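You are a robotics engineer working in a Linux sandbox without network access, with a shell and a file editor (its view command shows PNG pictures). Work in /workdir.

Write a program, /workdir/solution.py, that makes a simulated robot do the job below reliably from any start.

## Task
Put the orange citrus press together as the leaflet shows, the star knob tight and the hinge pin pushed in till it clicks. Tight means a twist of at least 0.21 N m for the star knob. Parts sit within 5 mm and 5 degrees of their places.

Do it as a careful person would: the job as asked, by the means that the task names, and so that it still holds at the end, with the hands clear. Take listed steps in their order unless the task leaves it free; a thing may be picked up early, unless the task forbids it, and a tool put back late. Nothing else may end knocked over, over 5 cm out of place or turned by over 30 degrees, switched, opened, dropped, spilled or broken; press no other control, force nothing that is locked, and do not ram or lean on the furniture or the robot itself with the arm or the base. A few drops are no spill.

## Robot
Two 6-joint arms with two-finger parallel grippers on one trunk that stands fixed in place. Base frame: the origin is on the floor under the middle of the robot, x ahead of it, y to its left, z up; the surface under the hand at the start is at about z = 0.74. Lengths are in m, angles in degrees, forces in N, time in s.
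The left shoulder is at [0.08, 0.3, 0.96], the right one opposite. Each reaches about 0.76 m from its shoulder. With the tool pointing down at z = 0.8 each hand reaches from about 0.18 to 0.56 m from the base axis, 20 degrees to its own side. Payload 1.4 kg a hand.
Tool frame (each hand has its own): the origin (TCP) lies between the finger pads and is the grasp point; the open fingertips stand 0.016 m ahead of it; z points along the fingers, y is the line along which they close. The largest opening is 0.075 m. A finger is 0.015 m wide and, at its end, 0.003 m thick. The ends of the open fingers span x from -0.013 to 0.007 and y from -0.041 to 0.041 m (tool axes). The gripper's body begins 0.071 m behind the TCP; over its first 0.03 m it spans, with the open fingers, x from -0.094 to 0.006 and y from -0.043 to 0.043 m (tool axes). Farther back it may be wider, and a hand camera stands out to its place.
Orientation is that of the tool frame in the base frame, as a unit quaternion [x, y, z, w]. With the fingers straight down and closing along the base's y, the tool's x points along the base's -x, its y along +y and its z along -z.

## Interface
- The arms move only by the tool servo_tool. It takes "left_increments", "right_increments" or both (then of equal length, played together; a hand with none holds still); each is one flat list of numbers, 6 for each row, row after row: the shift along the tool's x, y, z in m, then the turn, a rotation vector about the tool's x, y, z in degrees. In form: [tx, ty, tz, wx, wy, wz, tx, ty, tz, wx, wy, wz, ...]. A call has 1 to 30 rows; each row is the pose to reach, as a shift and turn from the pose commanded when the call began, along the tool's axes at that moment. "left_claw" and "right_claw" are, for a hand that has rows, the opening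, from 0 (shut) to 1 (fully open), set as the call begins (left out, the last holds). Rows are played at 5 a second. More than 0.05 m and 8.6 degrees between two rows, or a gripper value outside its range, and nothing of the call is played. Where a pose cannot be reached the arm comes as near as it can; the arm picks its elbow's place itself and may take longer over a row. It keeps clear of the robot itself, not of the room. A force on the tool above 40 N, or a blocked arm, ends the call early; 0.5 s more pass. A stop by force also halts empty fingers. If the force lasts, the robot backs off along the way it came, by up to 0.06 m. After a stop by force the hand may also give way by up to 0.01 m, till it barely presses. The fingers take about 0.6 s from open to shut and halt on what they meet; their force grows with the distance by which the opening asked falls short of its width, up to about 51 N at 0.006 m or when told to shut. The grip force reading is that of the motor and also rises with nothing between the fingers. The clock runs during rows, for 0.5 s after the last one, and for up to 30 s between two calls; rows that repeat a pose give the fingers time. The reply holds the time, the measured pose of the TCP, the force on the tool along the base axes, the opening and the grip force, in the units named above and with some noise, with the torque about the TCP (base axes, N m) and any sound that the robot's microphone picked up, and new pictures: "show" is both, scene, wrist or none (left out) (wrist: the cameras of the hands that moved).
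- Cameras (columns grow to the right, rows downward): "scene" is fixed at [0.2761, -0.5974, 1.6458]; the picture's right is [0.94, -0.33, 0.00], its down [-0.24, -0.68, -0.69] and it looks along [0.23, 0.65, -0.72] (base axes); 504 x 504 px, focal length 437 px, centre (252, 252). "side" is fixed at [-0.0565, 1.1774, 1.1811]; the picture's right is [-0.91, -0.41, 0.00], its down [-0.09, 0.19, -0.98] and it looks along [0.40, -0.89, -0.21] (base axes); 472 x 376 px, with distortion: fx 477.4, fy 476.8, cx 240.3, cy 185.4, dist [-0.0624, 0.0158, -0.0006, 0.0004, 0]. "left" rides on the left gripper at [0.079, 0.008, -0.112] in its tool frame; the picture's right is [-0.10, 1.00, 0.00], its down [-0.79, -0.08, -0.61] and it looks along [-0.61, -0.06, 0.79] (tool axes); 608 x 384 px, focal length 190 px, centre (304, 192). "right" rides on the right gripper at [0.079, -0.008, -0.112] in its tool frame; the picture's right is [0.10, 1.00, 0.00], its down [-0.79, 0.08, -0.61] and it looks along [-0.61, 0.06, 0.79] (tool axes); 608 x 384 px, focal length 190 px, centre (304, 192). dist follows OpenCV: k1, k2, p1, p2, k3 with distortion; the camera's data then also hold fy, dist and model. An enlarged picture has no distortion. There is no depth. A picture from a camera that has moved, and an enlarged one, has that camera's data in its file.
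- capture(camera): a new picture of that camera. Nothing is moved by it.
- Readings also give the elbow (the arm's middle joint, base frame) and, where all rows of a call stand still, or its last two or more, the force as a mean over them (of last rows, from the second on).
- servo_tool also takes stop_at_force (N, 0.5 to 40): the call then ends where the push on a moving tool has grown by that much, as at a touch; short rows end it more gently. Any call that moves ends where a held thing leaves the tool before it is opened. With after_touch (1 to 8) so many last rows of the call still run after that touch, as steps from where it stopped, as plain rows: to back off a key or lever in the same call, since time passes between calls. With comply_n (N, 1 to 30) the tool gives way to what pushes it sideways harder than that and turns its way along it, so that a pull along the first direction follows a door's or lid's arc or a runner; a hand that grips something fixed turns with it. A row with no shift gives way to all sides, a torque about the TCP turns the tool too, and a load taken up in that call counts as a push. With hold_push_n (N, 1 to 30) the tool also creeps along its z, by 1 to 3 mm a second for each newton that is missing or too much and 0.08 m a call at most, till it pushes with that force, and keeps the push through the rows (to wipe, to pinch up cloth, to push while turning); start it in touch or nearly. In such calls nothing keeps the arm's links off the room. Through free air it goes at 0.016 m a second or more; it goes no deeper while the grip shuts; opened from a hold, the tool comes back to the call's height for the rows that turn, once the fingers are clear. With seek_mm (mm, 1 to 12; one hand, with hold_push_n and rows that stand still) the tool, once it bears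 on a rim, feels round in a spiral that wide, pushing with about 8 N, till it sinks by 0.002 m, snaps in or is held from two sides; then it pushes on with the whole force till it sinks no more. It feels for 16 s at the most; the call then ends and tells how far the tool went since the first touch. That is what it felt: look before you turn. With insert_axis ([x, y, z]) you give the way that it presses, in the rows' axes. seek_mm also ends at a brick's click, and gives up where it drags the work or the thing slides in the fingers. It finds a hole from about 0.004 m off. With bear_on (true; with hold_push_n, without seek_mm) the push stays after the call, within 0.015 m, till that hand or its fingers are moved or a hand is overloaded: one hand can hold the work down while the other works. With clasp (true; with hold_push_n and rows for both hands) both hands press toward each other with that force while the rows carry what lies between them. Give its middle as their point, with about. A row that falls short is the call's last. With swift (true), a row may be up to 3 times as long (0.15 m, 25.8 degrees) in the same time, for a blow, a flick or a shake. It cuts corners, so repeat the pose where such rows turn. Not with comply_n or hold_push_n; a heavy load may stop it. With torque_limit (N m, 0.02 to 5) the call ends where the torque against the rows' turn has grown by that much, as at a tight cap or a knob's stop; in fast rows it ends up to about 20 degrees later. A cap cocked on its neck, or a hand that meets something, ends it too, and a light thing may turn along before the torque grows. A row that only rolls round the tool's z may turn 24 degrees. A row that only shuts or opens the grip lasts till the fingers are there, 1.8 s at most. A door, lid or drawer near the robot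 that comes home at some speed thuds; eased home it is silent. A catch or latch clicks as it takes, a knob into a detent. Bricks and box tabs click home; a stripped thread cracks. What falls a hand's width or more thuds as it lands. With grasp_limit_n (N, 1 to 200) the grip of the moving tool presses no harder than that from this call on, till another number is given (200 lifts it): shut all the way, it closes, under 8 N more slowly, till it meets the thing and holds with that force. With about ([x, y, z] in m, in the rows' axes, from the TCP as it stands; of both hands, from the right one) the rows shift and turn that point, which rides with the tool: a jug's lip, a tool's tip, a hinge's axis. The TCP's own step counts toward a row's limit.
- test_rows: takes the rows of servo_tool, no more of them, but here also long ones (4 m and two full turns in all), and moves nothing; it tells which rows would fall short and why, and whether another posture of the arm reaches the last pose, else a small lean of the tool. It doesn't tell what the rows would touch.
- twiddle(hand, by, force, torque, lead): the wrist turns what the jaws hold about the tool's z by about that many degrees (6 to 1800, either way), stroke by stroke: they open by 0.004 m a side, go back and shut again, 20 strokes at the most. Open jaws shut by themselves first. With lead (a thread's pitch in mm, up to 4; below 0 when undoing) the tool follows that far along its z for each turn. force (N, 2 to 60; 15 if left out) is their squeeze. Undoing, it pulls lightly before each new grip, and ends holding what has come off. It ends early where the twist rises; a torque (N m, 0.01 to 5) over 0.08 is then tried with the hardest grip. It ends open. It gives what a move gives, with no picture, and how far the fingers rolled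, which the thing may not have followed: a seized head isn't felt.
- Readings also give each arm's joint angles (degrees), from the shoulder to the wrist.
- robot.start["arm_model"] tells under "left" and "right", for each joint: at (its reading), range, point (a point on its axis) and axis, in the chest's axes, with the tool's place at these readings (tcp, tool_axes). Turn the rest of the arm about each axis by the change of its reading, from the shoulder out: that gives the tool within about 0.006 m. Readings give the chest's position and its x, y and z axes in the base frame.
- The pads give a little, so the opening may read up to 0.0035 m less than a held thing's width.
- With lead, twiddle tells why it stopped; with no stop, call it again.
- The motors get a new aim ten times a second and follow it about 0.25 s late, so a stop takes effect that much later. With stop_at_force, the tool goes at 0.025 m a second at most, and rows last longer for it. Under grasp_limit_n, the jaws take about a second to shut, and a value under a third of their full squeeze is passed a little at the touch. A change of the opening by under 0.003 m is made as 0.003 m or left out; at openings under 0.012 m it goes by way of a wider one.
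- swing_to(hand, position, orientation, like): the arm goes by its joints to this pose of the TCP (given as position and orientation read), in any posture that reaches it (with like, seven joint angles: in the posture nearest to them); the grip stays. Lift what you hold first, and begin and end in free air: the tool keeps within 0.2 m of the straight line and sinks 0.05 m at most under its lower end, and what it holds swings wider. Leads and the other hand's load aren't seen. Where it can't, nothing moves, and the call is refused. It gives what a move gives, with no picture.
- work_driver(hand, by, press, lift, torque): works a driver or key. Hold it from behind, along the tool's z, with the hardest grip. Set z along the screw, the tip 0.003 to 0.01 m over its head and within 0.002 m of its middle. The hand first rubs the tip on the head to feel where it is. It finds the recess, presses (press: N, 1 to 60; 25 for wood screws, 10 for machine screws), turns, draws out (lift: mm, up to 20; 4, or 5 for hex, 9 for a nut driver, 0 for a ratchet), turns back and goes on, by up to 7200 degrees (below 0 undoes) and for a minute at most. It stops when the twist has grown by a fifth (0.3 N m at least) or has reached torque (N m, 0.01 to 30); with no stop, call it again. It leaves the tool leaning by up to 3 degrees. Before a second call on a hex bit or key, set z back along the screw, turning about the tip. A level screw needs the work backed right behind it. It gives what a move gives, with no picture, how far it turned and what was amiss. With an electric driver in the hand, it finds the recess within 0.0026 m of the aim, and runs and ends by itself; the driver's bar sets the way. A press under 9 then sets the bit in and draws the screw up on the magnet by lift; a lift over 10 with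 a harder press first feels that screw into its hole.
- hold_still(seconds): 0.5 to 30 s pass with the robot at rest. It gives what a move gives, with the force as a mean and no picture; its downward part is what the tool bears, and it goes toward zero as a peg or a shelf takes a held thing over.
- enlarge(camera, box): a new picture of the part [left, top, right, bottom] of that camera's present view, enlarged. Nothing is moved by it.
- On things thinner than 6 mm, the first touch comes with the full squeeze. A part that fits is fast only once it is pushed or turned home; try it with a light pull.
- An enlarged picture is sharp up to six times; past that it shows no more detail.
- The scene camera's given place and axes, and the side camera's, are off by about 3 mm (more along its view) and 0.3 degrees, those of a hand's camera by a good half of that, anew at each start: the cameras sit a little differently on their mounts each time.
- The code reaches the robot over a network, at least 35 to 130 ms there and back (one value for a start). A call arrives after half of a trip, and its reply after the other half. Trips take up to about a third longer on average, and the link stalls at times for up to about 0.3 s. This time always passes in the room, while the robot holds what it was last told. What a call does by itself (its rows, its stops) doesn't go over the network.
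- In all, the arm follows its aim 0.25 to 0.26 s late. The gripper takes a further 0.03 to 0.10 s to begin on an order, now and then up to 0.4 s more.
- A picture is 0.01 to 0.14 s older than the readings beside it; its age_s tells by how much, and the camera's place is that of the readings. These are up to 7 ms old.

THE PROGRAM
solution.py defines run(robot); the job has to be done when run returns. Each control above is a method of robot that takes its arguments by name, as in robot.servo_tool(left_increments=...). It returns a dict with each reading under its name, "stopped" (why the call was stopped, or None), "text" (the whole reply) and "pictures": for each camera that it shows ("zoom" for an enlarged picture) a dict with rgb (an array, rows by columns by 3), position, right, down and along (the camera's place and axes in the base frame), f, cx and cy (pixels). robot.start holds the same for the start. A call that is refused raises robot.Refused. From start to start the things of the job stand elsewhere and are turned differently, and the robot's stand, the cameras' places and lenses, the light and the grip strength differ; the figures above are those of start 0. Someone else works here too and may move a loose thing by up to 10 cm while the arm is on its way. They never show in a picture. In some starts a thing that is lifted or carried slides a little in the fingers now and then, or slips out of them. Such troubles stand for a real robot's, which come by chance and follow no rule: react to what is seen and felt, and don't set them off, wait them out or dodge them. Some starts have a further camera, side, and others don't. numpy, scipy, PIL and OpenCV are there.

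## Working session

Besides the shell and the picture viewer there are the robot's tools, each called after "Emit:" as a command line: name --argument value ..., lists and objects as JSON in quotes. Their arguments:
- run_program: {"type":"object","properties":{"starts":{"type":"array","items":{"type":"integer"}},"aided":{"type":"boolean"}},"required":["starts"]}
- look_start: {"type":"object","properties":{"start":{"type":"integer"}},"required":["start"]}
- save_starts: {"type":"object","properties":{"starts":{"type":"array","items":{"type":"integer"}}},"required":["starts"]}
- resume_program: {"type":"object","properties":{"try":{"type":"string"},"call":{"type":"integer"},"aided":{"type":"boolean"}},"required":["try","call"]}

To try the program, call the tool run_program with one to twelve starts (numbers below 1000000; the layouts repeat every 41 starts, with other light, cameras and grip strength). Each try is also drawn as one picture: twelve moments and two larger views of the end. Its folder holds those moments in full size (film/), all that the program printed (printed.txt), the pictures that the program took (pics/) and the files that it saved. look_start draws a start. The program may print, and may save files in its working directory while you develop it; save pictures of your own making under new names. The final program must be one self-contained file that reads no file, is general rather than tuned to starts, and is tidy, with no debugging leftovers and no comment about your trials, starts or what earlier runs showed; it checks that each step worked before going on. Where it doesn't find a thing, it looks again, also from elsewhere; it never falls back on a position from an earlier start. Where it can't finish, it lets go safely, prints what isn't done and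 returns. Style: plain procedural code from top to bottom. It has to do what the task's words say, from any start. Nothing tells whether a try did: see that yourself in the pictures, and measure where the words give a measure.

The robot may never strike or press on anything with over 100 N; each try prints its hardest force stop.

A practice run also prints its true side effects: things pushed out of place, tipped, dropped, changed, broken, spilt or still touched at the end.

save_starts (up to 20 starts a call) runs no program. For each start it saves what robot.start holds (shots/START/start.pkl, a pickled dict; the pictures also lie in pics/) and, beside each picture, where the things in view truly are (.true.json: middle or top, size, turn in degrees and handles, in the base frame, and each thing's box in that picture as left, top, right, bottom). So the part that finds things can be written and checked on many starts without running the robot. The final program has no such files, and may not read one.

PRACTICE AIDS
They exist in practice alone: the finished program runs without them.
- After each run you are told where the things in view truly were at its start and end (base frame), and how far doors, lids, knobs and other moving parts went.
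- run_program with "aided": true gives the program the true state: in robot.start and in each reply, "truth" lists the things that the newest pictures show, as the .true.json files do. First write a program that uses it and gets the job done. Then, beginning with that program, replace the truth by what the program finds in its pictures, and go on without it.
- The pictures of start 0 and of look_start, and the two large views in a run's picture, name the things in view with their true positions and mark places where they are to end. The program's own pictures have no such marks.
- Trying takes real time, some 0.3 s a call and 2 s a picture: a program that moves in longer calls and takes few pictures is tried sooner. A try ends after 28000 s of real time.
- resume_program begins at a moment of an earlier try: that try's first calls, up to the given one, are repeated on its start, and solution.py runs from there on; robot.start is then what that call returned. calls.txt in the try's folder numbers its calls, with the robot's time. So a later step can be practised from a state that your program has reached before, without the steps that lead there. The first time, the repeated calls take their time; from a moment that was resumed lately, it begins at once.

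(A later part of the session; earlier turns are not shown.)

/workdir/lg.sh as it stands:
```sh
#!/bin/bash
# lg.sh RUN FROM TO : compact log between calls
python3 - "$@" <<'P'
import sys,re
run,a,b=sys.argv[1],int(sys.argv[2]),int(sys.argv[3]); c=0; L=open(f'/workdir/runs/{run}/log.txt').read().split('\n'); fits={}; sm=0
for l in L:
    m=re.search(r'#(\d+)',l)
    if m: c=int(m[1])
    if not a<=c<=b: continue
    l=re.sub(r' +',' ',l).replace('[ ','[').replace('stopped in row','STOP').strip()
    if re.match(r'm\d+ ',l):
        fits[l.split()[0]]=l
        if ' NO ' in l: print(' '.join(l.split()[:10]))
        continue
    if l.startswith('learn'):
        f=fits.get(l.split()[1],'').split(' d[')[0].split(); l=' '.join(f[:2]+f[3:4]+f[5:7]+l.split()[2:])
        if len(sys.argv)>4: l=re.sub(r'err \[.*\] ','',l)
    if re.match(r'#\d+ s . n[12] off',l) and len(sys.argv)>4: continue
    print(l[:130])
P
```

```bash
cd /workdir && cat mkres.py; grep -n "^slide_in\|^take\|^bring\|^next_step" runs/026_start56/log.txt | head -12;  grep -n "^slide_in\|^take\|^bring\|^next_step" runs/026_start58/log.txt | head -14; ./lg.sh 026_start64 180 206
```

```text
"""mkres.py RUNDIR CALL -> src/y_state.py (state at that next_step). Without CALL lists the calls."""
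import sys,pickle,base64,zlib
f=open('runs/%s/steps.pkl'%sys.argv[1],'rb'); S=[]
try:
    while True: S.append(pickle.load(f))
except EOFError: pass
if len(sys.argv)<3: print([(c,[n[0] for n,o in s['on'].items() if o=='stand']) for c,s in S]); sys.exit()
if not [x for x in S if x[0]==int(sys.argv[2])]:
    f=open('runs/%s/fits.pkl'%sys.argv[1],'rb'); S=[]
    try:
        while True: e=pickle.load(f); S.append((e[1]['id'],e[4]))
    except EOFError: pass
c,s=[x for x in S if x[0]==int(sys.argv[2])][0]
open('src/y_state.py','w').write('''
import base64, zlib
def begin(robot):
    world.update({}, **pickle.loads(zlib.decompress(base64.b64decode(%r))))
    world['robot'] = _Spy(robot); DBG['calls'] = %d
_rise = rise
def rise(hand, by):
    DBG['rises'] = DBG.get('rises', 0) + 1
    if DBG['rises'] > 2: _rise(hand, by)
'''%(base64.b64encode(zlib.compress(pickle.dumps(s))).decode(),c))
3:next_step() #2
72:next_step() #20
74:take(left stand lean0 w20) #20
173:next_step() #64
174:take(left ring lean4 w14) #64
193:bring(left ring .) #76
225:slide_in(left ring .) #89
247:next_step() #97
248:take(right funnel lean55 w5) #97
271:bring(right funnel .) #111
323:slide_in(right funnel .) #133
524:next_step() #221
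3:next_step() #2
70:next_step() #23
72:take(left stand lean20 w20) #23
154:next_step() #59
156:take(left stand lean0 w20) #59
239:next_step() #97
240:take(left ring lean4 w14) #97
257:bring(left ring .) #107
280:slide_in(left ring .) #115
302:next_step() #123
303:take(right funnel lean65 w5) #123
325:bring(right funnel .) #136
404:slide_in(right funnel .) #173
487:next_step() #204
#180 s l n3 on w=44 200 off [-0.1 -0.5 0.1] 0.4 F[2 -1 0] w44.5
#181 s l n6 off [1.5 -1. -1.6] 0.1 F[-1 1 -2] w44.5
m189 #182 ring sc0.54 ev15 err [-3.2 2.7 -0.3] off 0.8 0.1 0.9
m190 #182 stand sc0.71 ev39 err [-3.3 2.8 -0.3]
m191 #182 head sc0.71 ev29 err [-3. 2. -0.6] off -0.2 0.4 1.2
next_step() #182
take(right knob lean120 w32) #182
#183 s l n21 off [-2.5 -0.7 1.5] 0.5 F[-1 1 1] w44.5
#184 s r n22 w=52 off [-0.7 0.5 2.7] 0.5 F[-1 1 1] w51.4
#185 s r n4 off [0.8 1.6 -2.2] 0.7 F[-3 -1 2] w51.4
m193 #186 r knob NO sc0.29 ev-2 su5 co0.77 len91
m194 #186 r knob~ NO sc0.23 ev-2 su4 co0.77 len89
TROUBLE the star knob is not where it was
recover() #186
#187 s r n3 on w=51 200 off [1.1 1.6 -2.4] 0.6 F[-2 0 1] w51.4
#188 s r n6 off [-0.2 -0.2 -0.9] 0.5 F[0 0 -2] w51.4
look_below(right) #188
find(right . knob . 0.45) #189
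m196 #190 r knob NO sc0.42 ev2 su3 co0.88 len74
m197 #190 r knob NO sc0.27 ev2 su1 co0.76 len75
m198 #190 r knob NO sc0.57 ev1 su7 co0.85 len74
m199 #190 r knob NO sc0.38 ev1 su2 co0.81 len68
m200 #191 r knob NO sc0.00 ev-0 su0 co0.00 len0
m201 #190 r knob NO sc0.32 ev1 su2 co0.83 len66
m202 #192 r knob NO sc0.00 ev-0 su0 co0.00 len0
m203 #190 r knob NO sc0.36 ev-1 su5 co0.74 len66
m204 #190 r knob NO sc0.57 ev4 su4 co0.95 len74
m205 #190 r knob NO sc0.26 ev1 su1 co0.88 len71
m206 #190 r knob NO sc0.32 ev2 su1 co0.86 len79
m207 #190 r knob NO sc0.33 ev0 su3 co0.83 len73
m208 #190 r knob NO sc0.38 ev1 su3 co0.80 len71
m209 #190 r knob NO sc0.30 ev1 su2 co0.82 len67
m210 #190 r knob NO sc0.22 ev-0 su1 co0.86 len72
m211 #190 r knob NO sc0.42 ev-2 su7 co0.82 len76
m212 #191 r knob NO sc0.00 ev-0 su0 co0.00 len0
m213 #190 r knob NO sc0.34 ev2 su2 co0.87 len77
m214 #193 r knob NO sc0.00 ev-0 su0 co0.00 len0
m215 #191 r knob NO sc0.00 ev-0 su0 co0.00 len0
m216 #191 r knob NO sc0.00 ev-0 su0 co0.00 len0
m217 #190 r knob NO sc0.30 ev-0 su3 co0.74 len75
m218 #193 r knob NO sc0.00 ev-0 su0 co0.00 len0
next_step() #193
survey(knob) #193
#194 s r n22 off [1.5 -3.1 1.7] 0.4 F[-2 -1 2] w51.4
m219 #197 s knob~ NO sc0.00 ev-0 su0 co0.08 len0
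find(scene . knob . 0.3) #197
m220 #198 s knob NO sc0.97 ev4 su1 co0.00 len27
m221 #199 s knob NO sc0.33 ev3 su2 co0.98 len103
m224 #198 s knob NO sc0.95 ev1 su4 co0.00 len24
m225 #199 s knob NO sc0.32 ev2 su2 co0.98 len102
m226 #198 s knob NO sc0.89 ev5 su2 co0.00 len40
m227 #198 s knob NO sc0.18 ev-3 su3 co0.00 len41
m228 #198 s knob NO sc0.32 ev-0 su2 co0.18 len48
m229 #198 s knob NO sc0.27 ev0 su1 co0.00 len36
m230 #198 s knob NO sc0.27 ev0 su1 co0.01 len44
m231 #199 s knob NO sc0.26 ev2 su1 co0.97 len99
m232 #199 s knob NO sc0.23 ev1 su1 co1.00 len99
m233 #199 s knob NO sc0.24 ev1 su1 co0.94 len103
m234 #199 s knob NO sc0.26 ev2 su0 co0.95 len100
m235 #199 s knob NO sc0.24 ev1 su2 co0.92 len102
m236 #200 s knob NO sc0.10 ev-3 su2 co0.79 len102
m237 #198 s knob NO sc0.14 ev-0 su0 co0.00 len37
m238 #198 s knob NO sc0.17 ev-1 su2 co0.00 len41
m239 #198 s knob NO sc0.15 ev-2 su2 co0.00 len37
m240 #199 s knob NO sc0.30 ev1 su3 co1.00 len97
m241 #199 s knob NO sc0.22 ev0 su2 co0.94 len97
m242 #198 s knob NO sc0.17 ev-1 su1 co0.26 len36
m243 #198 s knob NO sc0.41 ev1 su2 co0.00 len46
m223 #199 knob sc0.46 ev6 err [-3.8 2.4 -1. ]
next_step() #200
take(right knob lean120 w32) #200
#201 s r n22 w=52 off [-1.2 2.8 3.5] 0.3 F[-1 -1 2] w51.4
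#202 s r n4 off [0.8 1.7 -0.6] 0.9 F[-4 0 1] w51.4
m244 #203 r knob NO sc0.37 ev-6 su11 co0.78 len90
m245 #203 r knob~ NO sc0.40 ev-1 su7 co0.89 len89
TROUBLE the star knob is not where it was
recover() #203
#204 s r n3 on w=51 200 off [0.9 1.7 -0.6] 1.0 F[-3 0 1] w51.4
#205 s r n6 off [-0.5 -0.5 -2. ] 0.5 F[0 0 -1] w51.4
look_below(right) #205
find(right . knob . 0.45) #206
```

```bash
cd /workdir && wc -l src/[a-w]_*.py src/y_debug.py && cat src/j_steps.py
```

```text
   130 src/a_base.py
    88 src/b_mesh.py
   189 src/c_fit.py
   102 src/c_match.py
   153 src/d_parts.py
   172 src/e_world.py
   140 src/f_look.py
   153 src/g_search.py
   394 src/h_plan.py
   128 src/i_move.py
   736 src/j_steps.py
    80 src/y_debug.py
  2465 total


# ---------------------------------------------------------------- finding everything

SEARCH_ORDER = ('board', 'stand', 'ring', 'lever', 'head', 'funnel', 'cone', 'pin', 'knob')


def missing():
    return [name for name in SEARCH_ORDER if name not in world['value']]


def find_in_press(camera, name):
    """Looks whether a missing part that has been handled sits in the press, where it may have slid home by itself."""
    if name in MATE and name in [tried[0] for tried in world['tried']] and known('stand') and in_press(MATE[name]):
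        believe(name, PLACE[name], spread(0.001, 1.5), 'stand')
        world['value'][name] = inv(where('stand')) @ moved(place_of(name), LOOSE.get(name, 0) / 2 * way_out(name))
        view = photograph(camera, corners(name), 0.025)
        fit = best_fit(view, name, spread(0.005, (4, 4, 12))) if view else None
        if fit and convincing(fit) and fit['score'] > 0.45:
            learn(name, fit)
        else:
            forget(name)
    return known(name)


def look_for_missing(camera, views):
    plan = plan_view(views, AREA)
    for name in missing():
        if not find_in_press(camera, name) and not find(camera, plan, name, RESTS[name], 0.3) and name in FALLEN:
            find(camera, plan, name, FALLEN[name], 0.45)


def look_below(hand):
    """Looks for the smaller missing parts round the point at which a hand's camera is aimed."""
    eye = where(hand + ' camera')
    sight = unit(where(hand)[:3, 3] - 0.06 * UP - eye[:3, 3])
    names = [name for name in missing() if name in MATE and not find_in_press(hand, name)]
    if names and sight[2] < -0.4:
        middle = (eye[:3, 3] + sight * (BOARD_TOP - eye[2, 3]) / sight[2])[:2]
        plan = plan_view([whole_view(hand)], np.array([middle - 0.12, middle + 0.12]))
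        for name in names:
            find(hand, plan, name, RESTS[name] + FALLEN.get(name, []), 0.45)


def survey(wanted):
    """Finds what is not known: from the scene camera with the arms out of the way, then from the hands' cameras."""
    for hand in HANDS:
        park(hand)
    wide = photograph('scene', [(x, y, z) for x in AREA[:, 0] for y in AREA[:, 1] for z in (TABLE, 0.8)], 0)
    if not known('board'):
        find('scene', plan_view([wide], AREA), 'board', RESTS['board'], 0.3)
    near = photograph('scene', corners('board'), 0.07) if known('board') else None
    look_for_missing('scene', [view for view in (wide, near) if view])
    for hand, azimuth in (('left', -35), ('right', 35), ('left', 0), ('right', 0)):
        if set(missing()) & {'board', 'stand', wanted} and not held_by(hand):
            travel(hand, arm_pose(hand, np.array([azimuth, 5, 75, 75, 0, 0])))
            look_for_missing(hand, [whole_view(hand)])
            park(hand)
    for name in ('board', 'stand', wanted):
        if not known(name):
            raise Trouble('the ' + TITLE[name] + ' is nowhere to be seen')
    reach = max(corners(name)[:, 0].max() for name in ['board', 'stand'] + loose_parts()) + 0.03
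    world['far'] = max(reach, world['far'] if world['tried'] else 0)


# ---------------------------------------------------------------- taking and putting down

SLIDE = spread((0.003, 0.001, 0.003), (2, 7, 2))


def lying(name, T):
    """How surely a part that was put down at T lies there."""
    if name == 'stand':
        return in_axes_of(T, spread((0.005, 0.005, 0.0004), (0.12, 0.12, 3)))
    return in_axes_of(T, spread((0.004, 0.004, 0.002), (3, 3, 6)))


def lose(name):
    forget(name)
    raise Trouble('the ' + TITLE[name] + ' is not where it was')


def look_at(hand, name, slack):
    """Measures a part from where the hand is, or from farther out if the slab is in the way."""
    if gap(where(hand), lookout(hand, name, where(hand)))[0] > 0.01:
        glide(hand, lookout(hand, name, where(hand)))
    if not measure(photograph(hand, corners(name), 0.015), name, slack):
        lose(name)


def measure_held(view, name):
    """Measures how a part sits in the fingers. Tells whether it is there, or at least hidden from view."""
    slide = in_axes_of(world['value'][name], SLIDE)
    doubt(name, slide / 50)
    return measure(view, name, slide) or not in_sight(view, name) or measure(view, name, 6 * slide)


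def check_held(hand, view, name):
    if opening(hand) < 0.0005 or not measure_held(view, name):
        raise Trouble('the ' + TITLE[name] + ' is not in the fingers as it was')


def find_in_hand(hand, name):
    """Measures a held part that may have swung round between the fingers."""
    seat, best = world['value'][name], None
    view = whole_view(hand)
    for angle in (0, -20, 20, -40, 40, -60, 60, -80, 80):
        guess = turn('y', angle) @ seat
        believe(name, guess, 2 * in_axes_of(guess, SLIDE), hand)
        found = dict(best_fit(view, name), guess=guess)
        if convincing(found) and (best is None or found['evidence'] > best['evidence'] + 2):
            best = found
    guess = best['guess'] if best else seat
    believe(name, guess, 2 * in_axes_of(guess, SLIDE), hand)
    if best:
        learn(name, best)
    return bool(best)


def approach(hand, name, grasp):
    """Brings the open hand to where it waits before a grasp, looking at the part from close by on the way."""
    def waiting():
        tool = where(name) @ grasp['T']
        tools = np.array([tool, tool @ stand_off(name)])
        if gaps(hand, tools, open_for(grasp), obstacles(name)).min() < -0.0035 or room(hand, tools).min() < -1.5:
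            raise Trouble('the ' + TITLE[name] + ' lies otherwise than it seemed')
        return tools[1]

    park(other(hand))
    travel(hand, lookout(hand, name, waiting()), open_for(grasp))
    for _ in range(3):
        look_at(hand, name, lying(name, where(name)))
        if np.less(gap(where(hand), lookout(hand, name, waiting())), (0.004, 3)).all():
            break
        glide(hand, lookout(hand, name, waiting()))
    if gap(where(hand), waiting())[0] > 0.006:
        glide(hand, waiting())


def take(hand, name, grasp):
    """Shuts the fingers on a part."""
    world['tried'].append((name, hand, grasp['T']))
    approach(hand, name, grasp)
    tool = where(name) @ grasp['T']
    near = tool @ blend(np.eye(4), stand_off(name), 0.1)
    if not glide(hand, near, 0.35, stop_at_force=16) or gap(where(hand), near)[0] > 0.009:
        glide(hand, tool @ stand_off(name))
        lose(name)
    settle(hand, tool, 0.001, 3)
    # The jaws centre the part and square it up; along the fingers it stays as it was met.
    off = offset_of(grasp['T'], inv(where(name)) @ where(hand)) * (1, 0, 1, 0, 1, 0)
    if not max(grasp['width'] / 2 - 0.001, 0.0005) < grip(hand, 0) < grasp['width'] + 0.005:
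        grip(hand, open_for(grasp))
        glide(hand, tool @ stand_off(name))
        lose(name)
    seat = inv(nudge(grasp['T'], off))
    believe(name, seat, in_axes_of(seat, spread((0.0012, 0.0008, 0.0012), (1, 2, 1.5))), hand)


def let_go(hand):
    relax(hand)
    grip(hand, min(opening(hand) + 0.012, 0.075))


def put_down(hand, name, spot, release=None):
    """Puts a part on the board at that spot. With release it is let go in that pose, from which it settles there."""
    release = spot if release is None else moved(release, (BOARD_TOP - apply(release, SURFACE[name])[:, 2].min()) * UP)
    turned = inv(release) @ handiest(hand, name, release, LIFT * UP)
    spot, release = spot @ turned, release @ turned
    travel(hand, moved(release, LIFT * UP) @ inv(world['value'][name]))
    measure_held(photograph(hand, corners(name), 0.02), name)
    settle(hand, moved(release, 0.012 * UP) @ inv(world['value'][name]), 0.002, 2)
    glide(hand, release @ inv(world['value'][name]), 0.15, stop_at_force=12)
    let_go(hand)
    believe(name, spot, lying(name, spot))
    glide(hand, where(hand) @ stand_off(name))
    look_at(hand, name, lying(name, spot))


def put_aside(hand, name):
    """Puts a part down wherever the hand can, as it holds it."""
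    spots = free_spots(name, STEADY[name], 400)
    costs = holding_costs(hand, name, spots) + [tilt_of(T) / 30 for T in spots]
    if not np.isfinite(costs).any():
        raise Trouble('there is no room to put the ' + TITLE[name] + ' down')
    put_down(hand, name, spots[costs.argmin()])


def give_up_holding(hand):
    """Lowers a part that sits in the fingers in an unknown way onto the board, and lets it go."""
    name = held_by(hand)
    spots = free_spots(name, [(0, 0)], 200)
    tools = np.array([pose(where(hand)[:3, :3], moved(spot, 0.1 * UP)[:3, 3]) for spot in spots]).reshape(-1, 4, 4)
    if len(tools):
        travel(hand, tools[room(hand, tools).argmax()])
    glide(hand, moved(where(hand), (BOARD_TOP + 0.02 - where(hand)[2, 3]) * UP), 0.2, stop_at_force=8)
    let_go(hand)
    forget(name)
    rise(hand, 0.1)


def drag_to(spot, keenness=0.8):
    """Sends the hand that holds the stand to this spot, and beyond it by a share of what the arm gives way.

    The stand is heavier than the arm may carry, so the table goes on bearing a part of it. Gives how far off it is."""
    aim, reading = world['aim']['left'], world['reading']['left']
    goal = reading_for('left', spot @ inv(world['value']['stand']))
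    goal[:3, :3] = from_rotvec(keenness * rotvec(aim[:3, :3] @ reading[:3, :3].T)) @ goal[:3, :3]
    goal[:2, 3] += keenness * (aim - reading)[:2, 3]
    if keenness:
        borne = -world['reply']['left_wrist_force'][2]
        goal[2, 3] = aim[2, 3] + np.clip((12 - borne) / 3500, -0.004, 0.004)
    rows = int(max(np.array(gap(aim, goal)) / (0.01, 5))) + 1
    servo('left', [blend(aim, goal, (k + 1) / rows) for k in range(rows)], onward=True)
    measure_held(photograph('left', corners('stand')), 'stand')
    log('     drag', 1000 * (inv(spot @ STAND_MIDDLE) @ where('stand') @ STAND_MIDDLE)[:3, 3], rotvec(inv(spot) @ where('stand')), 'grip', rotvec(inv(world['tried'][-1][2]) @ inv(world['value']['stand'])))
    return gap(upright(where('stand')) @ STAND_MIDDLE, spot @ STAND_MIDDLE)


def move_stand():
    """Slides the stand to where the left arm can work straight above it."""
    grasp, path = choose_stand_carry()
    swept = cKDTree(carried(path, MESH['stand base']['shell']).reshape(-1, 3))
    for name in loose_parts():
        if swept.query(corners(name))[0].min() < 0.012 and not over_board(corners(name), 0.01).all():
            return carry(name, keep_clear=swept)
    take('left', 'stand', grasp)
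    world['drags'] += 1
    by = np.unwrap([yaw_of(where('stand'))] + [yaw_of(T) for T in path], period=360)
    path = stand_path(where('stand'), by[-1] - by[0])
    for k, spot in enumerate(path):
        within = (0.016, 9) if k + 1 < len(path) else (0.008, 5)
        if opening('left') < 0.012 or not any(np.less(drag_to(spot), within).all() for _ in range(4)):
            break
    for _ in range(2):
        drag_to(upright(where('stand')), 0)
    spot = upright(where('stand'))
    grip('left', open_for(grasp))
    believe('stand', spot, lying('stand', spot))
    glide('left', spot @ grasp['T'] @ stand_off('stand'))
    look_at('left', 'stand', 2 * lying('stand', spot))


# ---------------------------------------------------------------- fitting

NEARBY = dict(ring=['stand'], funnel=['ring', 'stand'], cone=['ring', 'funnel'], head=['ring', 'stand'],
              knob=['head'], lever=['head'], pin=['head', 'knob'])


def off_place(name):
    """How far a part is from its place: out along its way in, to the side, and the angle."""
    T = place_of(name)
    out = (where(name) - T)[:3, 3] @ way_out(name)
    angle = min(gap(where(name), T @ turned)[1] for turned in SYMMETRY[name])
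    if name in ('funnel', 'cone', 'knob', 'pin'):
        axis = 0 if name == 'pin' else 2
        angle = np.degrees(np.arccos(min(where(name)[:3, axis] @ T[:3, axis], 1)))
    return out, np.linalg.norm((where(name) - T)[:3, 3] - out * way_out(name)), angle


def in_fit(name):
    """Whether a part has gone through the mouth of its fit."""
    if not (known(name) and known(MATE[name]) and known('stand')):
        return False
    out, aside, angle = off_place(name)
    return -0.01 < out < MOUTH[name] - 0.004 and aside < 0.006 and angle < 12


def is_through():
    """Whether the pin is in the lever's eye, where it stays when it is let go."""
    return in_fit('pin') and off_place('pin')[0] < LOOSE['pin'] + 0.004


def is_seated(name):
    """Whether a part sits in its place, or, if it is still to be fastened, on its way there."""
    if not in_press(name) or not known('stand'):
        return in_press(name)
    out, aside, angle = off_place(name)
    if name == 'knob':
        return out < LOOSE[name] + 0.007 and aside < 0.004 and angle < 8
    return is_through() if name == 'pin' else np.hypot(out, aside) < 0.0042 and angle < 4.5


def look_in_press(hand, name, slack):
    """Measures a part of the press together with its neighbours."""
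    view = photograph(hand, corners(name), 0.025)
    for part in NEARBY[name]:
        measure(view, part)
    return measure(view, name, slack)


def look_at_fit(hand, name):
    """Measures a held part and the parts of the press that it is to meet, in one picture."""
    near = apply(place_of(name), MESH[name]['shell'])
    near = near[np.linalg.norm(near - place_of(name)[:3, 3], axis=1) < 0.1]
    view = photograph(hand, np.vstack([near, moved(place_of(name), 0)[None, :3, 3], corners(name)]), 0.025)
    check_held(hand, view, name)
    if not any([measure(view, part) for part in NEARBY[name]]) and any(in_sight(view, part) for part in NEARBY[name]):
        doubt('stand', lying('stand', where('stand')))
        if not any([measure(view, part) for part in NEARBY[name]]) and not in_fit(name):
            lose('stand')


def tool_for(name, turned, out):
    """The tool pose at which the held part is so far out from its place."""
    return moved(place_of(name) @ turned, out * way_out(name)) @ inv(world['value'][name])


def line_up(hand, name, turned, out):
    for _ in range(4):
        look_at_fit(hand, name)
        distance, angle = gap(where(hand), tool_for(name, turned, out))
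        settle(hand, tool_for(name, turned, out))
        if distance < 0.002 and angle < 1:
            break


def wiggle_in(hand, name, turned, start, end, radius, calls=2):
    """Goes in slowly, swaying to all sides, so that a part that lands on an edge finds its way before it bears hard."""
    across = np.array([np.cross(way_out(name), where('stand')[:3, 0]), where('stand')[:3, 0]])
    across[1] *= 0.3 if name == 'lever' else 0.9
    rows = []
    for k in range(1, 30 * calls + 1):
        s = k / (30 * calls)
        sway = radius * min(1, k / 7, 6 * (1 - s)) * np.array([np.sin(2 * np.pi * k / 7), np.cos(2 * np.pi * k / 9)]) @ across
< truncated lines 340-397 >
...back up the column, since it would jam there and lift the stand."""
    push_on = push_through if name == 'pin' else lower
    for radius in (0.0018 * (name in ('funnel', 'lever')), 0.0025, 0.003, 0.002):
        if through_mouth(hand, name, turned, radius) and (push_on(hand, name, turned) or name == 'ring'):
            return
        relax(hand)
        glide(hand, moved(where(hand), (MOUTH[name] + 0.004 - off_place(name)[0]) * way_out(name)), 0.2)
        line_up(hand, name, turned, MOUTH[name] + 0.003)
    raise Trouble('the ' + TITLE[name] + ' does not go in')


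def leave(hand, name):
    """Lets go of a part in the press and looks at how it sits."""
    let_go(hand)
    turned = min(SYMMETRY[name], key=lambda turned: gap(place_of(name) @ turned, where(name))[1])
    out = off_place(name)[0] * (name in LOOSE or off_place(name)[0] > 0.005)
    believe(name, inv(where('stand')) @ moved(place_of(name) @ turned, out * way_out(name)), spread(0.001, 1.5), 'stand')
    glide(hand, where(hand) @ stand_off(name))
    for slack in (spread(0.004, 6), spread(0.01, 20)):
        if look_in_press(hand, name, slack) and is_seated(name):
            return
    if not look_in_press(hand, name, spread(0.004, 6)):
        lose(name)


def put_in(hand, name):
    """Puts a held part into the press: the pin as far as it goes easily, the knob till it is tight."""
    if name == 'knob':
        start_thread(hand)
        return screw_down(hand)
    turned = inv(place_of(name)) @ handiest(hand, name, place_of(name), ENTRY[name] * way_out(name))
    bring(hand, name, turned)
    slide_in(hand, name, turned)
    leave(hand, name)


# ---------------------------------------------------------------- the star knob

KNOB_GRASP = shift(0, 0, 0.027) @ turn('y', 180) @ shift(0.003)


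def round_stud(grasp, first, last, out=0.0, lead=0.0):
    """Tool poses that turn clockwise about the stud from one angle to another, sinking by lead a turn."""
    angles = np.linspace(first, last, int(abs(last - first) / 5) + 2)
    return np.array([place_of('knob') @ shift(0, 0, out - lead * (a - first) / 360) @ turn('z', -a) @ grasp for a in angles])


def longest_stroke(hand, grasp, out):
    """The angles between which the wrist can turn about the stud."""
    angles, tools = np.linspace(0, 360, 74), round_stud(grasp, 0, 360, out)
    order = np.argsort(arm_joints(hand, tools)[0][:, 5])
    runs = np.split(order, np.flatnonzero(room(hand, tools)[order] < 5))
    run = max(runs, key=len)[1:]
    if len(run) < 15:
        raise Trouble('the wrist has no room to turn the star knob')
    return angles[run[0]], angles[run[0]] + (angles[run[-1]] - angles[run[0]]) % 360


def holds_fast(hand):
    """Tries with a light pull whether the thread has caught what the hand holds."""
    relax(hand)
    before = where(hand)
    glide(hand, moved(before, 0.009 * UP), 0.06, stop_at_force=9)
    rose = (where(hand) - before)[2, 3]
    log('   rose %.1f' % (1000 * rose))
    return rose < 0.004


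def start_thread(hand):
    """Sets the held knob on its stud and turns it on with a light push."""
    first, last = longest_stroke(hand, inv(world['value']['knob']), LOOSE['knob'])
    turned, pressed = turn('z', -first), LOOSE['knob'] - 0.003
    bring(hand, 'knob', turned)
    for radius in (0.0015, 0.0025, 0.003, 0.002):
        wiggle_in(hand, 'knob', turned, MOUTH['knob'] + 0.002, pressed, radius, 1)
        look_at_fit(hand, 'knob')
        follow(hand, round_stud(inv(world['value']['knob']), first, last, pressed), onward=True, stop_at_force=20)
        look_at_fit(hand, 'knob')
        if holds_fast(hand):
            return
        follow(hand, round_stud(inv(world['value']['knob']), last, first, ENTRY['knob']), 2, swift=True)
        line_up(hand, 'knob', turned, MOUTH['knob'] + 0.003)
    raise Trouble('the star knob does not catch on its thread')


def stud_angle(hand, first):
    """How far the hand is turned about the stud, counted like the angles of a stroke that begins at first."""
    return first + wrap(-yaw_of(inv(place_of('knob')) @ where(hand) @ inv(KNOB_GRASP)) - first - 120) + 120


def tighten(hand, first, last):
    """Turns on in small steps with the hardest grip while the twist rises. Tells whether the knob is tight."""
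    grip(hand, 0)
    twists = []
    for angle in np.arange(stud_angle(hand, first) + 3, last, 3)[:20]:
        reply = servo(hand, [reading_for(hand, round_stud(KNOB_GRASP, angle, angle)[0])] * 2, onward=True)
        twists.append(reply[hand + '_ft_torque'][2])
        log('    tq %.2f' % twists[-1])
        if len(twists) > 1 and min(twists[-2:]) > TIGHT:
            return opening(hand) > 0.025
        if len(twists) > 3 and max(twists[-3:]) < 0.13:
            break
    return False


def look_at_knob(hand):
    """Measures the knob, which has been turned on its stud. Gives how far up it is."""
    guess = PLACE['knob'] @ shift(0, 0, np.clip(off_place('knob')[0] - 0.0006, 0, LOOSE['knob']))
    believe('knob', guess, spread((0.0003, 0.0003, 0.002), (0.5, 0.5, 20)), 'stand')
    if not look_in_press(hand, 'knob', spread(0.003, (10, 10, 0))) or off_place('knob')[2] > 8:
        lose('knob')
    return off_place('knob')[0]


def screw_down(hand):
    """Turns the knob, which has caught on its thread, stroke by stroke until it is tight.

    Far from its seat the strokes are quick, and the grip is so light that it would slip before it did harm."""
    first, last = longest_stroke(hand, KNOB_GRASP, 0)
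    believe('knob', inv(where('stand')) @ where('knob'), spread(0.001, 1), 'stand')
    for _ in range(int(3600 / (last - first))):
        relax(hand)
        grip(hand, 0.06)
        follow(hand, round_stud(KNOB_GRASP, stud_angle(hand, first), first), 3, swift=True)
        far = look_at_knob(hand) > 0.0015
        settle(hand, round_stud(KNOB_GRASP, first, first)[0], 0.0012, 2)
        if grip(hand, 0, 12 if far else 200) < 0.025:
            continue
        stroke = round_stud(KNOB_GRASP, first, last, lead=0.00125)
        if not follow(hand, stroke, 2 if far else 1, onward=True, swift=far, torque_limit=0.2):
            if tighten(hand, first, last):
                relax(hand)
                grip(hand, 0.06)
                if look_at_knob(hand) < 0.002:
                    world['fast'].add('knob')
                    return glide(hand, where(hand) @ stand_off('knob'))
    raise Trouble('the star knob does not screw down')


def return_to_knob():
    """Brings the open hand back round a knob that is on its stud."""
    first, _ = longest_stroke('left', KNOB_GRASP, 0)
    park('right')
    tool = round_stud(KNOB_GRASP, first, first)[0]
    travel('left', tool @ stand_off('knob'), 0.06)
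    look_at_knob('left')
    glide('left', round_stud(KNOB_GRASP, first, first)[0], stop_at_force=12)


# ---------------------------------------------------------------- the hinge pin

def across_fork(grasp, span, above):
    """Where the fingers, so far apart, meet the pin's head and the fork.

    The far one ends so far above the pin's axis; the hand is tilted so that the near one reaches down to it."""
    far_end = shift(0.03, 0.0146, 0.0213 + above)
    level = shift(0, 0.0146 - span / 2) @ grasp['T'] @ shift(0, 0, -above)
    return where('head') @ far_end @ turn('x', 5) @ inv(far_end) @ level


def pin_span():
    """From the end of the pin's head to the far side of the fork."""
    return HOME_SPAN + off_place('pin')[0]


def squeeze(hand, grasp, above):
    """Shuts the fingers in steps, keeping the far one where it is, and opens them. Gives how far apart they stayed."""
    for width in (0.064, 0.055, 0):
        span = max(min(width, pin_span()), HOME_SPAN, opening(hand) - 0.01)
        servo(hand, [reading_for(hand, across_fork(grasp, span, above))] * 3, width, onward=True)
        if width and opening(hand) > width + 0.004:
            grip(hand, 0)
            break
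    span = opening(hand)
    grip(hand, 0.075)
    went = pin_span() - np.clip(span + 0.001, HOME_SPAN, pin_span())
    believe('pin', inv(where('stand')) @ moved(where('pin'), -went * way_out('pin')), spread(0.0015, 2), 'stand')
    return span


def choose_squeeze(above):
    """The hand that can best reach across the fork, and how it does so."""
    tree, ways = obstacles('pin'), []
    for hand in HANDS:
        for grasp in [g for turned in (0, 180) for g in pinch((30, 0, 21.3), 55, (0, 10, 20, 30), (16,), ('z', turned))]:
            tools = np.array([across_fork(grasp, pin_span(), height) for height in (above, 0.04)])
            if gaps(hand, tools, 0.075, tree).min() > 0:
                ways.append((min(room(hand, tools).min(), 8) - 4 * grasp['cost'], hand, grasp))
    if not ways or max(way[0] for way in ways) < -3:
        raise Trouble('no hand can reach the hinge pin')
    return max(ways, key=lambda way: way[0])[1:]


def click_pin():
    """Squeezes the pin home between the fingers, so that the push does not tip the stand.

    The far finger has to stay just clear of the hole, where the pin's tip comes out."""
    above = 0.0055
    hand, grasp = choose_squeeze(above)
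    park(other(hand))
    travel(hand, across_fork(grasp, pin_span(), 0.03), 0.075)
    for _ in range(4):
        for height in (above + 0.012, above + 0.009, above):
            if not look_in_press(hand, 'pin', spread((0.005, 0.001, 0.001), 2)):
                lose('pin')
            settle(hand, across_fork(grasp, pin_span(), height), 0.0006, 3)
        world['heard'] = 0
        span = squeeze(hand, grasp, above)
        log('   squeeze', above, span, world['heard'])
        if world['heard']:
            world['fast'].add('pin')
            break
        above += 0.0015 * (0.054 < span < 0.06) - 0.0015 * (span < 0.045)
    glide(hand, across_fork(grasp, pin_span(), 0.05))
    look_in_press(hand, 'pin', spread((0.005, 0.001, 0.001), 2))
    if 'pin' not in world['fast']:
        raise Trouble('the hinge pin does not click')


# ---------------------------------------------------------------- carrying

def withdraw(hand):
    """Lifts what the hand holds clear: out of its fit if it is in it, else a little way up. Lets go if it sticks."""
    name, start = held_by(hand), where(hand)
    relax(hand)
    out, aside, _ = off_place(name) if known(MATE[name]) and known('stand') else (1, 1, 0)
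    if aside < 0.015 and -0.01 < out < ENTRY[name]:
        glide(hand, moved(where(hand), (ENTRY[name] + 0.006 - out) * way_out(name)), 0.2)
    else:
        rise(hand, LIFT)
    if gap(world['aim'][hand], world['reading'][hand])[0] > 0.01 and world['reply'][hand + '_wrist_force'][2] < -12:
        glide(hand, start, 0.2)
        let_go(hand)
        glide(hand, where(hand) @ stand_off(name))
        lose(name)


def carry(name, keep_clear=None):
    """Takes a part and fits it, or brings it to a spot from which it can be fitted, or clears the way for that."""
    way = choose_carry(name, keep_clear)
    hand, name = way['hand'], way['name']
    take(hand, name, way['grasp'])
    if name == 'ring' and in_fit(name):
        lower(hand, name, np.eye(4))
        return leave(hand, name)
    withdraw(hand)
    check_held(hand, photograph(hand, corners(name), 0.02), name)
    if way['spot'] is not None:
        put_down(hand, name, way['spot'], way['release'] if name == 'knob' else None)
    elif can_fit(hand, name):
        put_in(hand, name)
    else:
        put_aside(hand, name)


def can_fit(hand, name):
    return np.isfinite(holding_costs(hand, name, place_of(name)[None], ENTRY[name] * way_out(name))[0])


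# ---------------------------------------------------------------- the job

def is_done(name):
    return name in world['fast'] or (name not in LOOSE and is_seated(name))


def recover():
    """After trouble: gets the hands clear, and finds out what they still hold and what lies under them."""
    for hand in HANDS:
        name = held_by(hand)
        if name and (opening(hand) < 0.0005 or name == 'stand'):
            forget(name)
        elif name and (is_through() if name == 'pin' else in_fit(name)):
            leave(hand, name)
        if held_by(hand):
            withdraw(hand)
            if not find_in_hand(hand, name):
                give_up_holding(hand)
        elif not is_parked(hand):
            grip(hand, max(opening(hand), 0.02) + 0.02 * (name == 'stand'))
            rise(hand, 0.05)
            look_below(hand)


def next_step():
    """Does the next thing that is to be done. Tells whether there was one."""
    name = next((name for name in PARTS[1:] if not is_done(name)), None)
    holder = next((hand for hand in HANDS if held_by(hand)), None)
    if name is None:
        return False
    if set(missing()) & {'board', 'stand', name}:
        survey(name)
    elif holder and held_by(holder) == name and world['troubles'] % 2 and can_fit(holder, name):
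        put_in(holder, name)
    elif holder:
        put_aside(holder, held_by(holder))
    elif name == 'ring' and not stand_is_handy() and world['drags'] < 5:
        move_stand()
    elif name == 'pin' and is_seated(name):
        click_pin()
    elif name == 'knob' and is_seated(name):
        return_to_knob()
        screw_down('left')
    else:
        carry(name)
    return True


def sits_right(name):
    """Whether a part is in its place, as far as a last look from the scene camera shows."""
    if not (known(name) and known(MATE[name])):
        return False
    view = photograph('scene', corners(name), 0.02)
    measure(view, MATE[name])
    if not measure(view, name, spread(0.002, 3)) and in_sight(view, name):
        return False
    out, aside, angle = off_place(name)
    return np.hypot(out, aside) < 0.005 and angle < 5


def let_go_safely(hand):
    """Puts down what the hand still holds, and takes it out of the way."""
    for step in (lambda: put_aside(hand, held_by(hand)), lambda: give_up_holding(hand), lambda: let_go(hand)):
        try:
            if held_by(hand):
                step()
        except (Trouble, world['robot'].Refused):
            pass
    try:
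        park(hand)
    except (Trouble, world['robot'].Refused):
        rise(hand, 0.08)


def run(robot):
    begin(robot)
    for hand in HANDS:
        rise(hand, 1.01 - where(hand)[2, 3])
    troubles = []
    for _ in range(60):
        try:
            if world['troubled']:
                world['troubled'] = False
                recover()
            if len(troubles) > 15 or troubles[-5:] == 5 * (troubles[-1:] or ['']) or not next_step():
                break
        except (Trouble, robot.Refused) as trouble:
            log('TROUBLE', trouble)
            troubles.append(str(trouble))
            world.update(troubled=True, troubles=len(troubles))
    for hand in HANDS:
        let_go_safely(hand)
    undone = [TITLE[name] for name in PARTS[1:] if not (is_done(name) and sits_right(name))]
    if undone:
        print('Not done: ' + ', '.join(undone) + '. Last trouble: ' + (troubles or ['too many steps'])[-1])
```

```bash
cd /workdir && cat src/i_move.py
```

```text
# ---------------------------------------------------------------- moving

PARKED = {'left': np.array([125.0, -10, 110, 75, 0, 0]), 'right': np.array([-125.0, -10, 110, 75, 0, 0])}


def servo(hand, readings, width=None, onward=False, **options):
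    """One call: the hand goes through these readings, counted from where it reads now.

    With onward they count from where it was last sent instead, so that a push or a load is not made up for."""
    steps = inv(world['aim' if onward else 'reading'][hand]) @ np.array(readings)
    options[hand + '_increments'] = [float(v) for D in steps for v in (*D[:3, 3], *rotvec(D))]
    if width is not None:
        options[hand + '_claw'] = float(np.clip(width / 0.075, 0, 1))
    reply = note(world['robot'].servo_tool(**options))
    world['aim'][hand] = world['reading'][hand] if reply['stopped'] else readings[-1]
    world['heard'] += any(sound in reply.get('heard', '') for sound in ('click', 'snap'))
    return reply


def follow(hand, path, pace=1.0, width=None, onward=False, **options):
    """Goes through a list of true poses, easing in and out. At pace 1 a row is 35 mm or 7 degrees at most.

    Tells whether it got to the end without a stop."""
    path = [world['aim' if onward else 'reading'][hand]] + [reading_for(hand, T) for T in path]
    along = np.cumsum([0] + [max(np.array(gap(A, B)) / (0.035, 7)) / pace + 1e-9 for A, B in zip(path, path[1:])])
    count = int(np.ceil(along[-1] + min(2, along[-1])))
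    marks = np.cumsum(np.minimum(1, np.minimum(np.arange(1, count + 1), np.arange(count, 0, -1)) / 2.5))
    marks = np.interp(marks / marks[-1] * along[-1], along, np.arange(len(path)))
    rows = [blend(path[k], path[k + 1], s - k) for s in marks for k in [min(int(s), len(path) - 2)]]
    for k, some in enumerate(np.array_split(rows, int(max(len(rows) / 30.01, along[-1] * pace / 25)) + 1)):
        if servo(hand, some, width, onward or k > 0, **options)['stopped']:
            return False
    return True


def glide(hand, T, pace=0.4, width=None, **options):
    return follow(hand, [blend(where(hand), T, s) for s in (0.25, 0.5, 0.75, 1)], pace, width, **options)


def settle(hand, T, within=0.0008, times=4):
    """Corrects the hand's pose, since the soft joints come to rest a little off."""
    for _ in range(times):
        distance, angle = gap(where(hand), T)
        if distance < within and angle < 800 * within:
            break
        glide(hand, blend(where(hand), T, 1 if distance > 0.003 else 0.75), 0.3)


def relax(hand):
    """Sends the hand to where it is, so that it stops pushing."""
    follow(hand, [where(hand)], 0.2, onward=True)


def grip(hand, width, force=200):
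    for _ in range(2):
        servo(hand, [world['aim'][hand]] * 3, width, onward=True, grasp_limit_n=force)
        if width == 0 or abs(opening(hand) - width) < 0.004:
            break
    return opening(hand)


def load_of(hand):
    name = held_by(hand)
    return None if name is None else apply(world['value'][name], MESH[name]['shell'])


def find_path(hand, goal, width):
    """Tool poses to the goal, straight in the joints or by way of higher postures, that keep clear of everything."""
    tree, load = obstacles(), load_of(hand)
    start, end = arm_joints(hand, np.array([where(hand), goal]))[0]
    at_ends = gaps(hand, np.array([where(hand), goal]), width, tree, load, passing=True) - 0.002
    dice = np.random.default_rng(0)
    ways = [[start, end]]
    for size in np.repeat(np.geomspace(4, 45, 12), 30):
        vias = []
        for s in ([dice.uniform(0, 1)], [dice.uniform(0, 0.25), dice.uniform(0.75, 1)])[dice.integers(2)]:
            q = start + s * (end - start) + size * dice.normal(size=6) * (0.4, 0.3, 0.3, 0.5, 0.3, 0.3)
            q += size * dice.uniform(0, 1) * np.array([0, -1, 0, 1, 0, 0])
            vias.append(np.clip(q, JOINT_LOW + (4, 40, 20, 4, 4, 4), JOINT_HIGH - (4, 4, 25, 4, 4, 4)))
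        ways.append([start, *vias, end])
    best, best_lack = None, np.inf
    for way in ways:
        q = np.vstack([np.linspace(a, b, int(np.abs((b - a) * (1, 1, 1, 0.6, 0.6, 0.5)).max() / 2) + 2)[1:]
                       for a, b in zip(way, way[1:])])
        tools = np.array([arm_pose(hand, x) for x in q])
        went = np.cumsum(np.linalg.norm(np.diff(tools[:, :3, 3], axis=0, prepend=where(hand)[None, :3, 3]), axis=1))
        wanted = np.minimum(0.02, np.minimum(at_ends[0] + 0.15 * went, at_ends[1] + 0.15 * (went[-1] - went)))
        for some in (slice(None, None, 5), slice(None)):
            lack = (wanted[some] - gaps(hand, tools[some], width, tree, load, passing=True)).max()
            if lack >= best_lack:
                break
        else:
            best, best_lack = tools, lack
            if lack <= 0:
                break
    return best if best_lack < 0.008 else None


def travel(hand, goal, width=None):
    """Brings the hand to a pose through free air."""
    path = find_path(hand, goal, max(opening(hand), width or 0))
    if path is None:
        raise Trouble('there is no clear way for the ' + hand + ' arm')
    if not follow(hand, path, 0.8 if held_by(hand) else 1.0, width):
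        raise Trouble('the ' + hand + ' arm was stopped on its way')


def rise(hand, by):
    """Goes up by that much, or as far as the arm reaches."""
    poses = moved([where(hand)] * 9, np.linspace(0, by, 9)[:, None] * UP)
    spare = room(hand, poses)
    glide(hand, poses[np.cumprod(spare > min(spare[0], 1.0) - 1).sum() - 1])


def is_parked(hand):
    return abs(world['joints'][hand][0] - PARKED[hand][0]) < 10


def park(hand):
    """Swings an idle arm out of the other's way and out of the scene camera's view."""
    if not is_parked(hand):
        travel(hand, arm_pose(hand, PARKED[hand]))


def other(hand):
    return HANDS[1 - HANDS.index(hand)]
```

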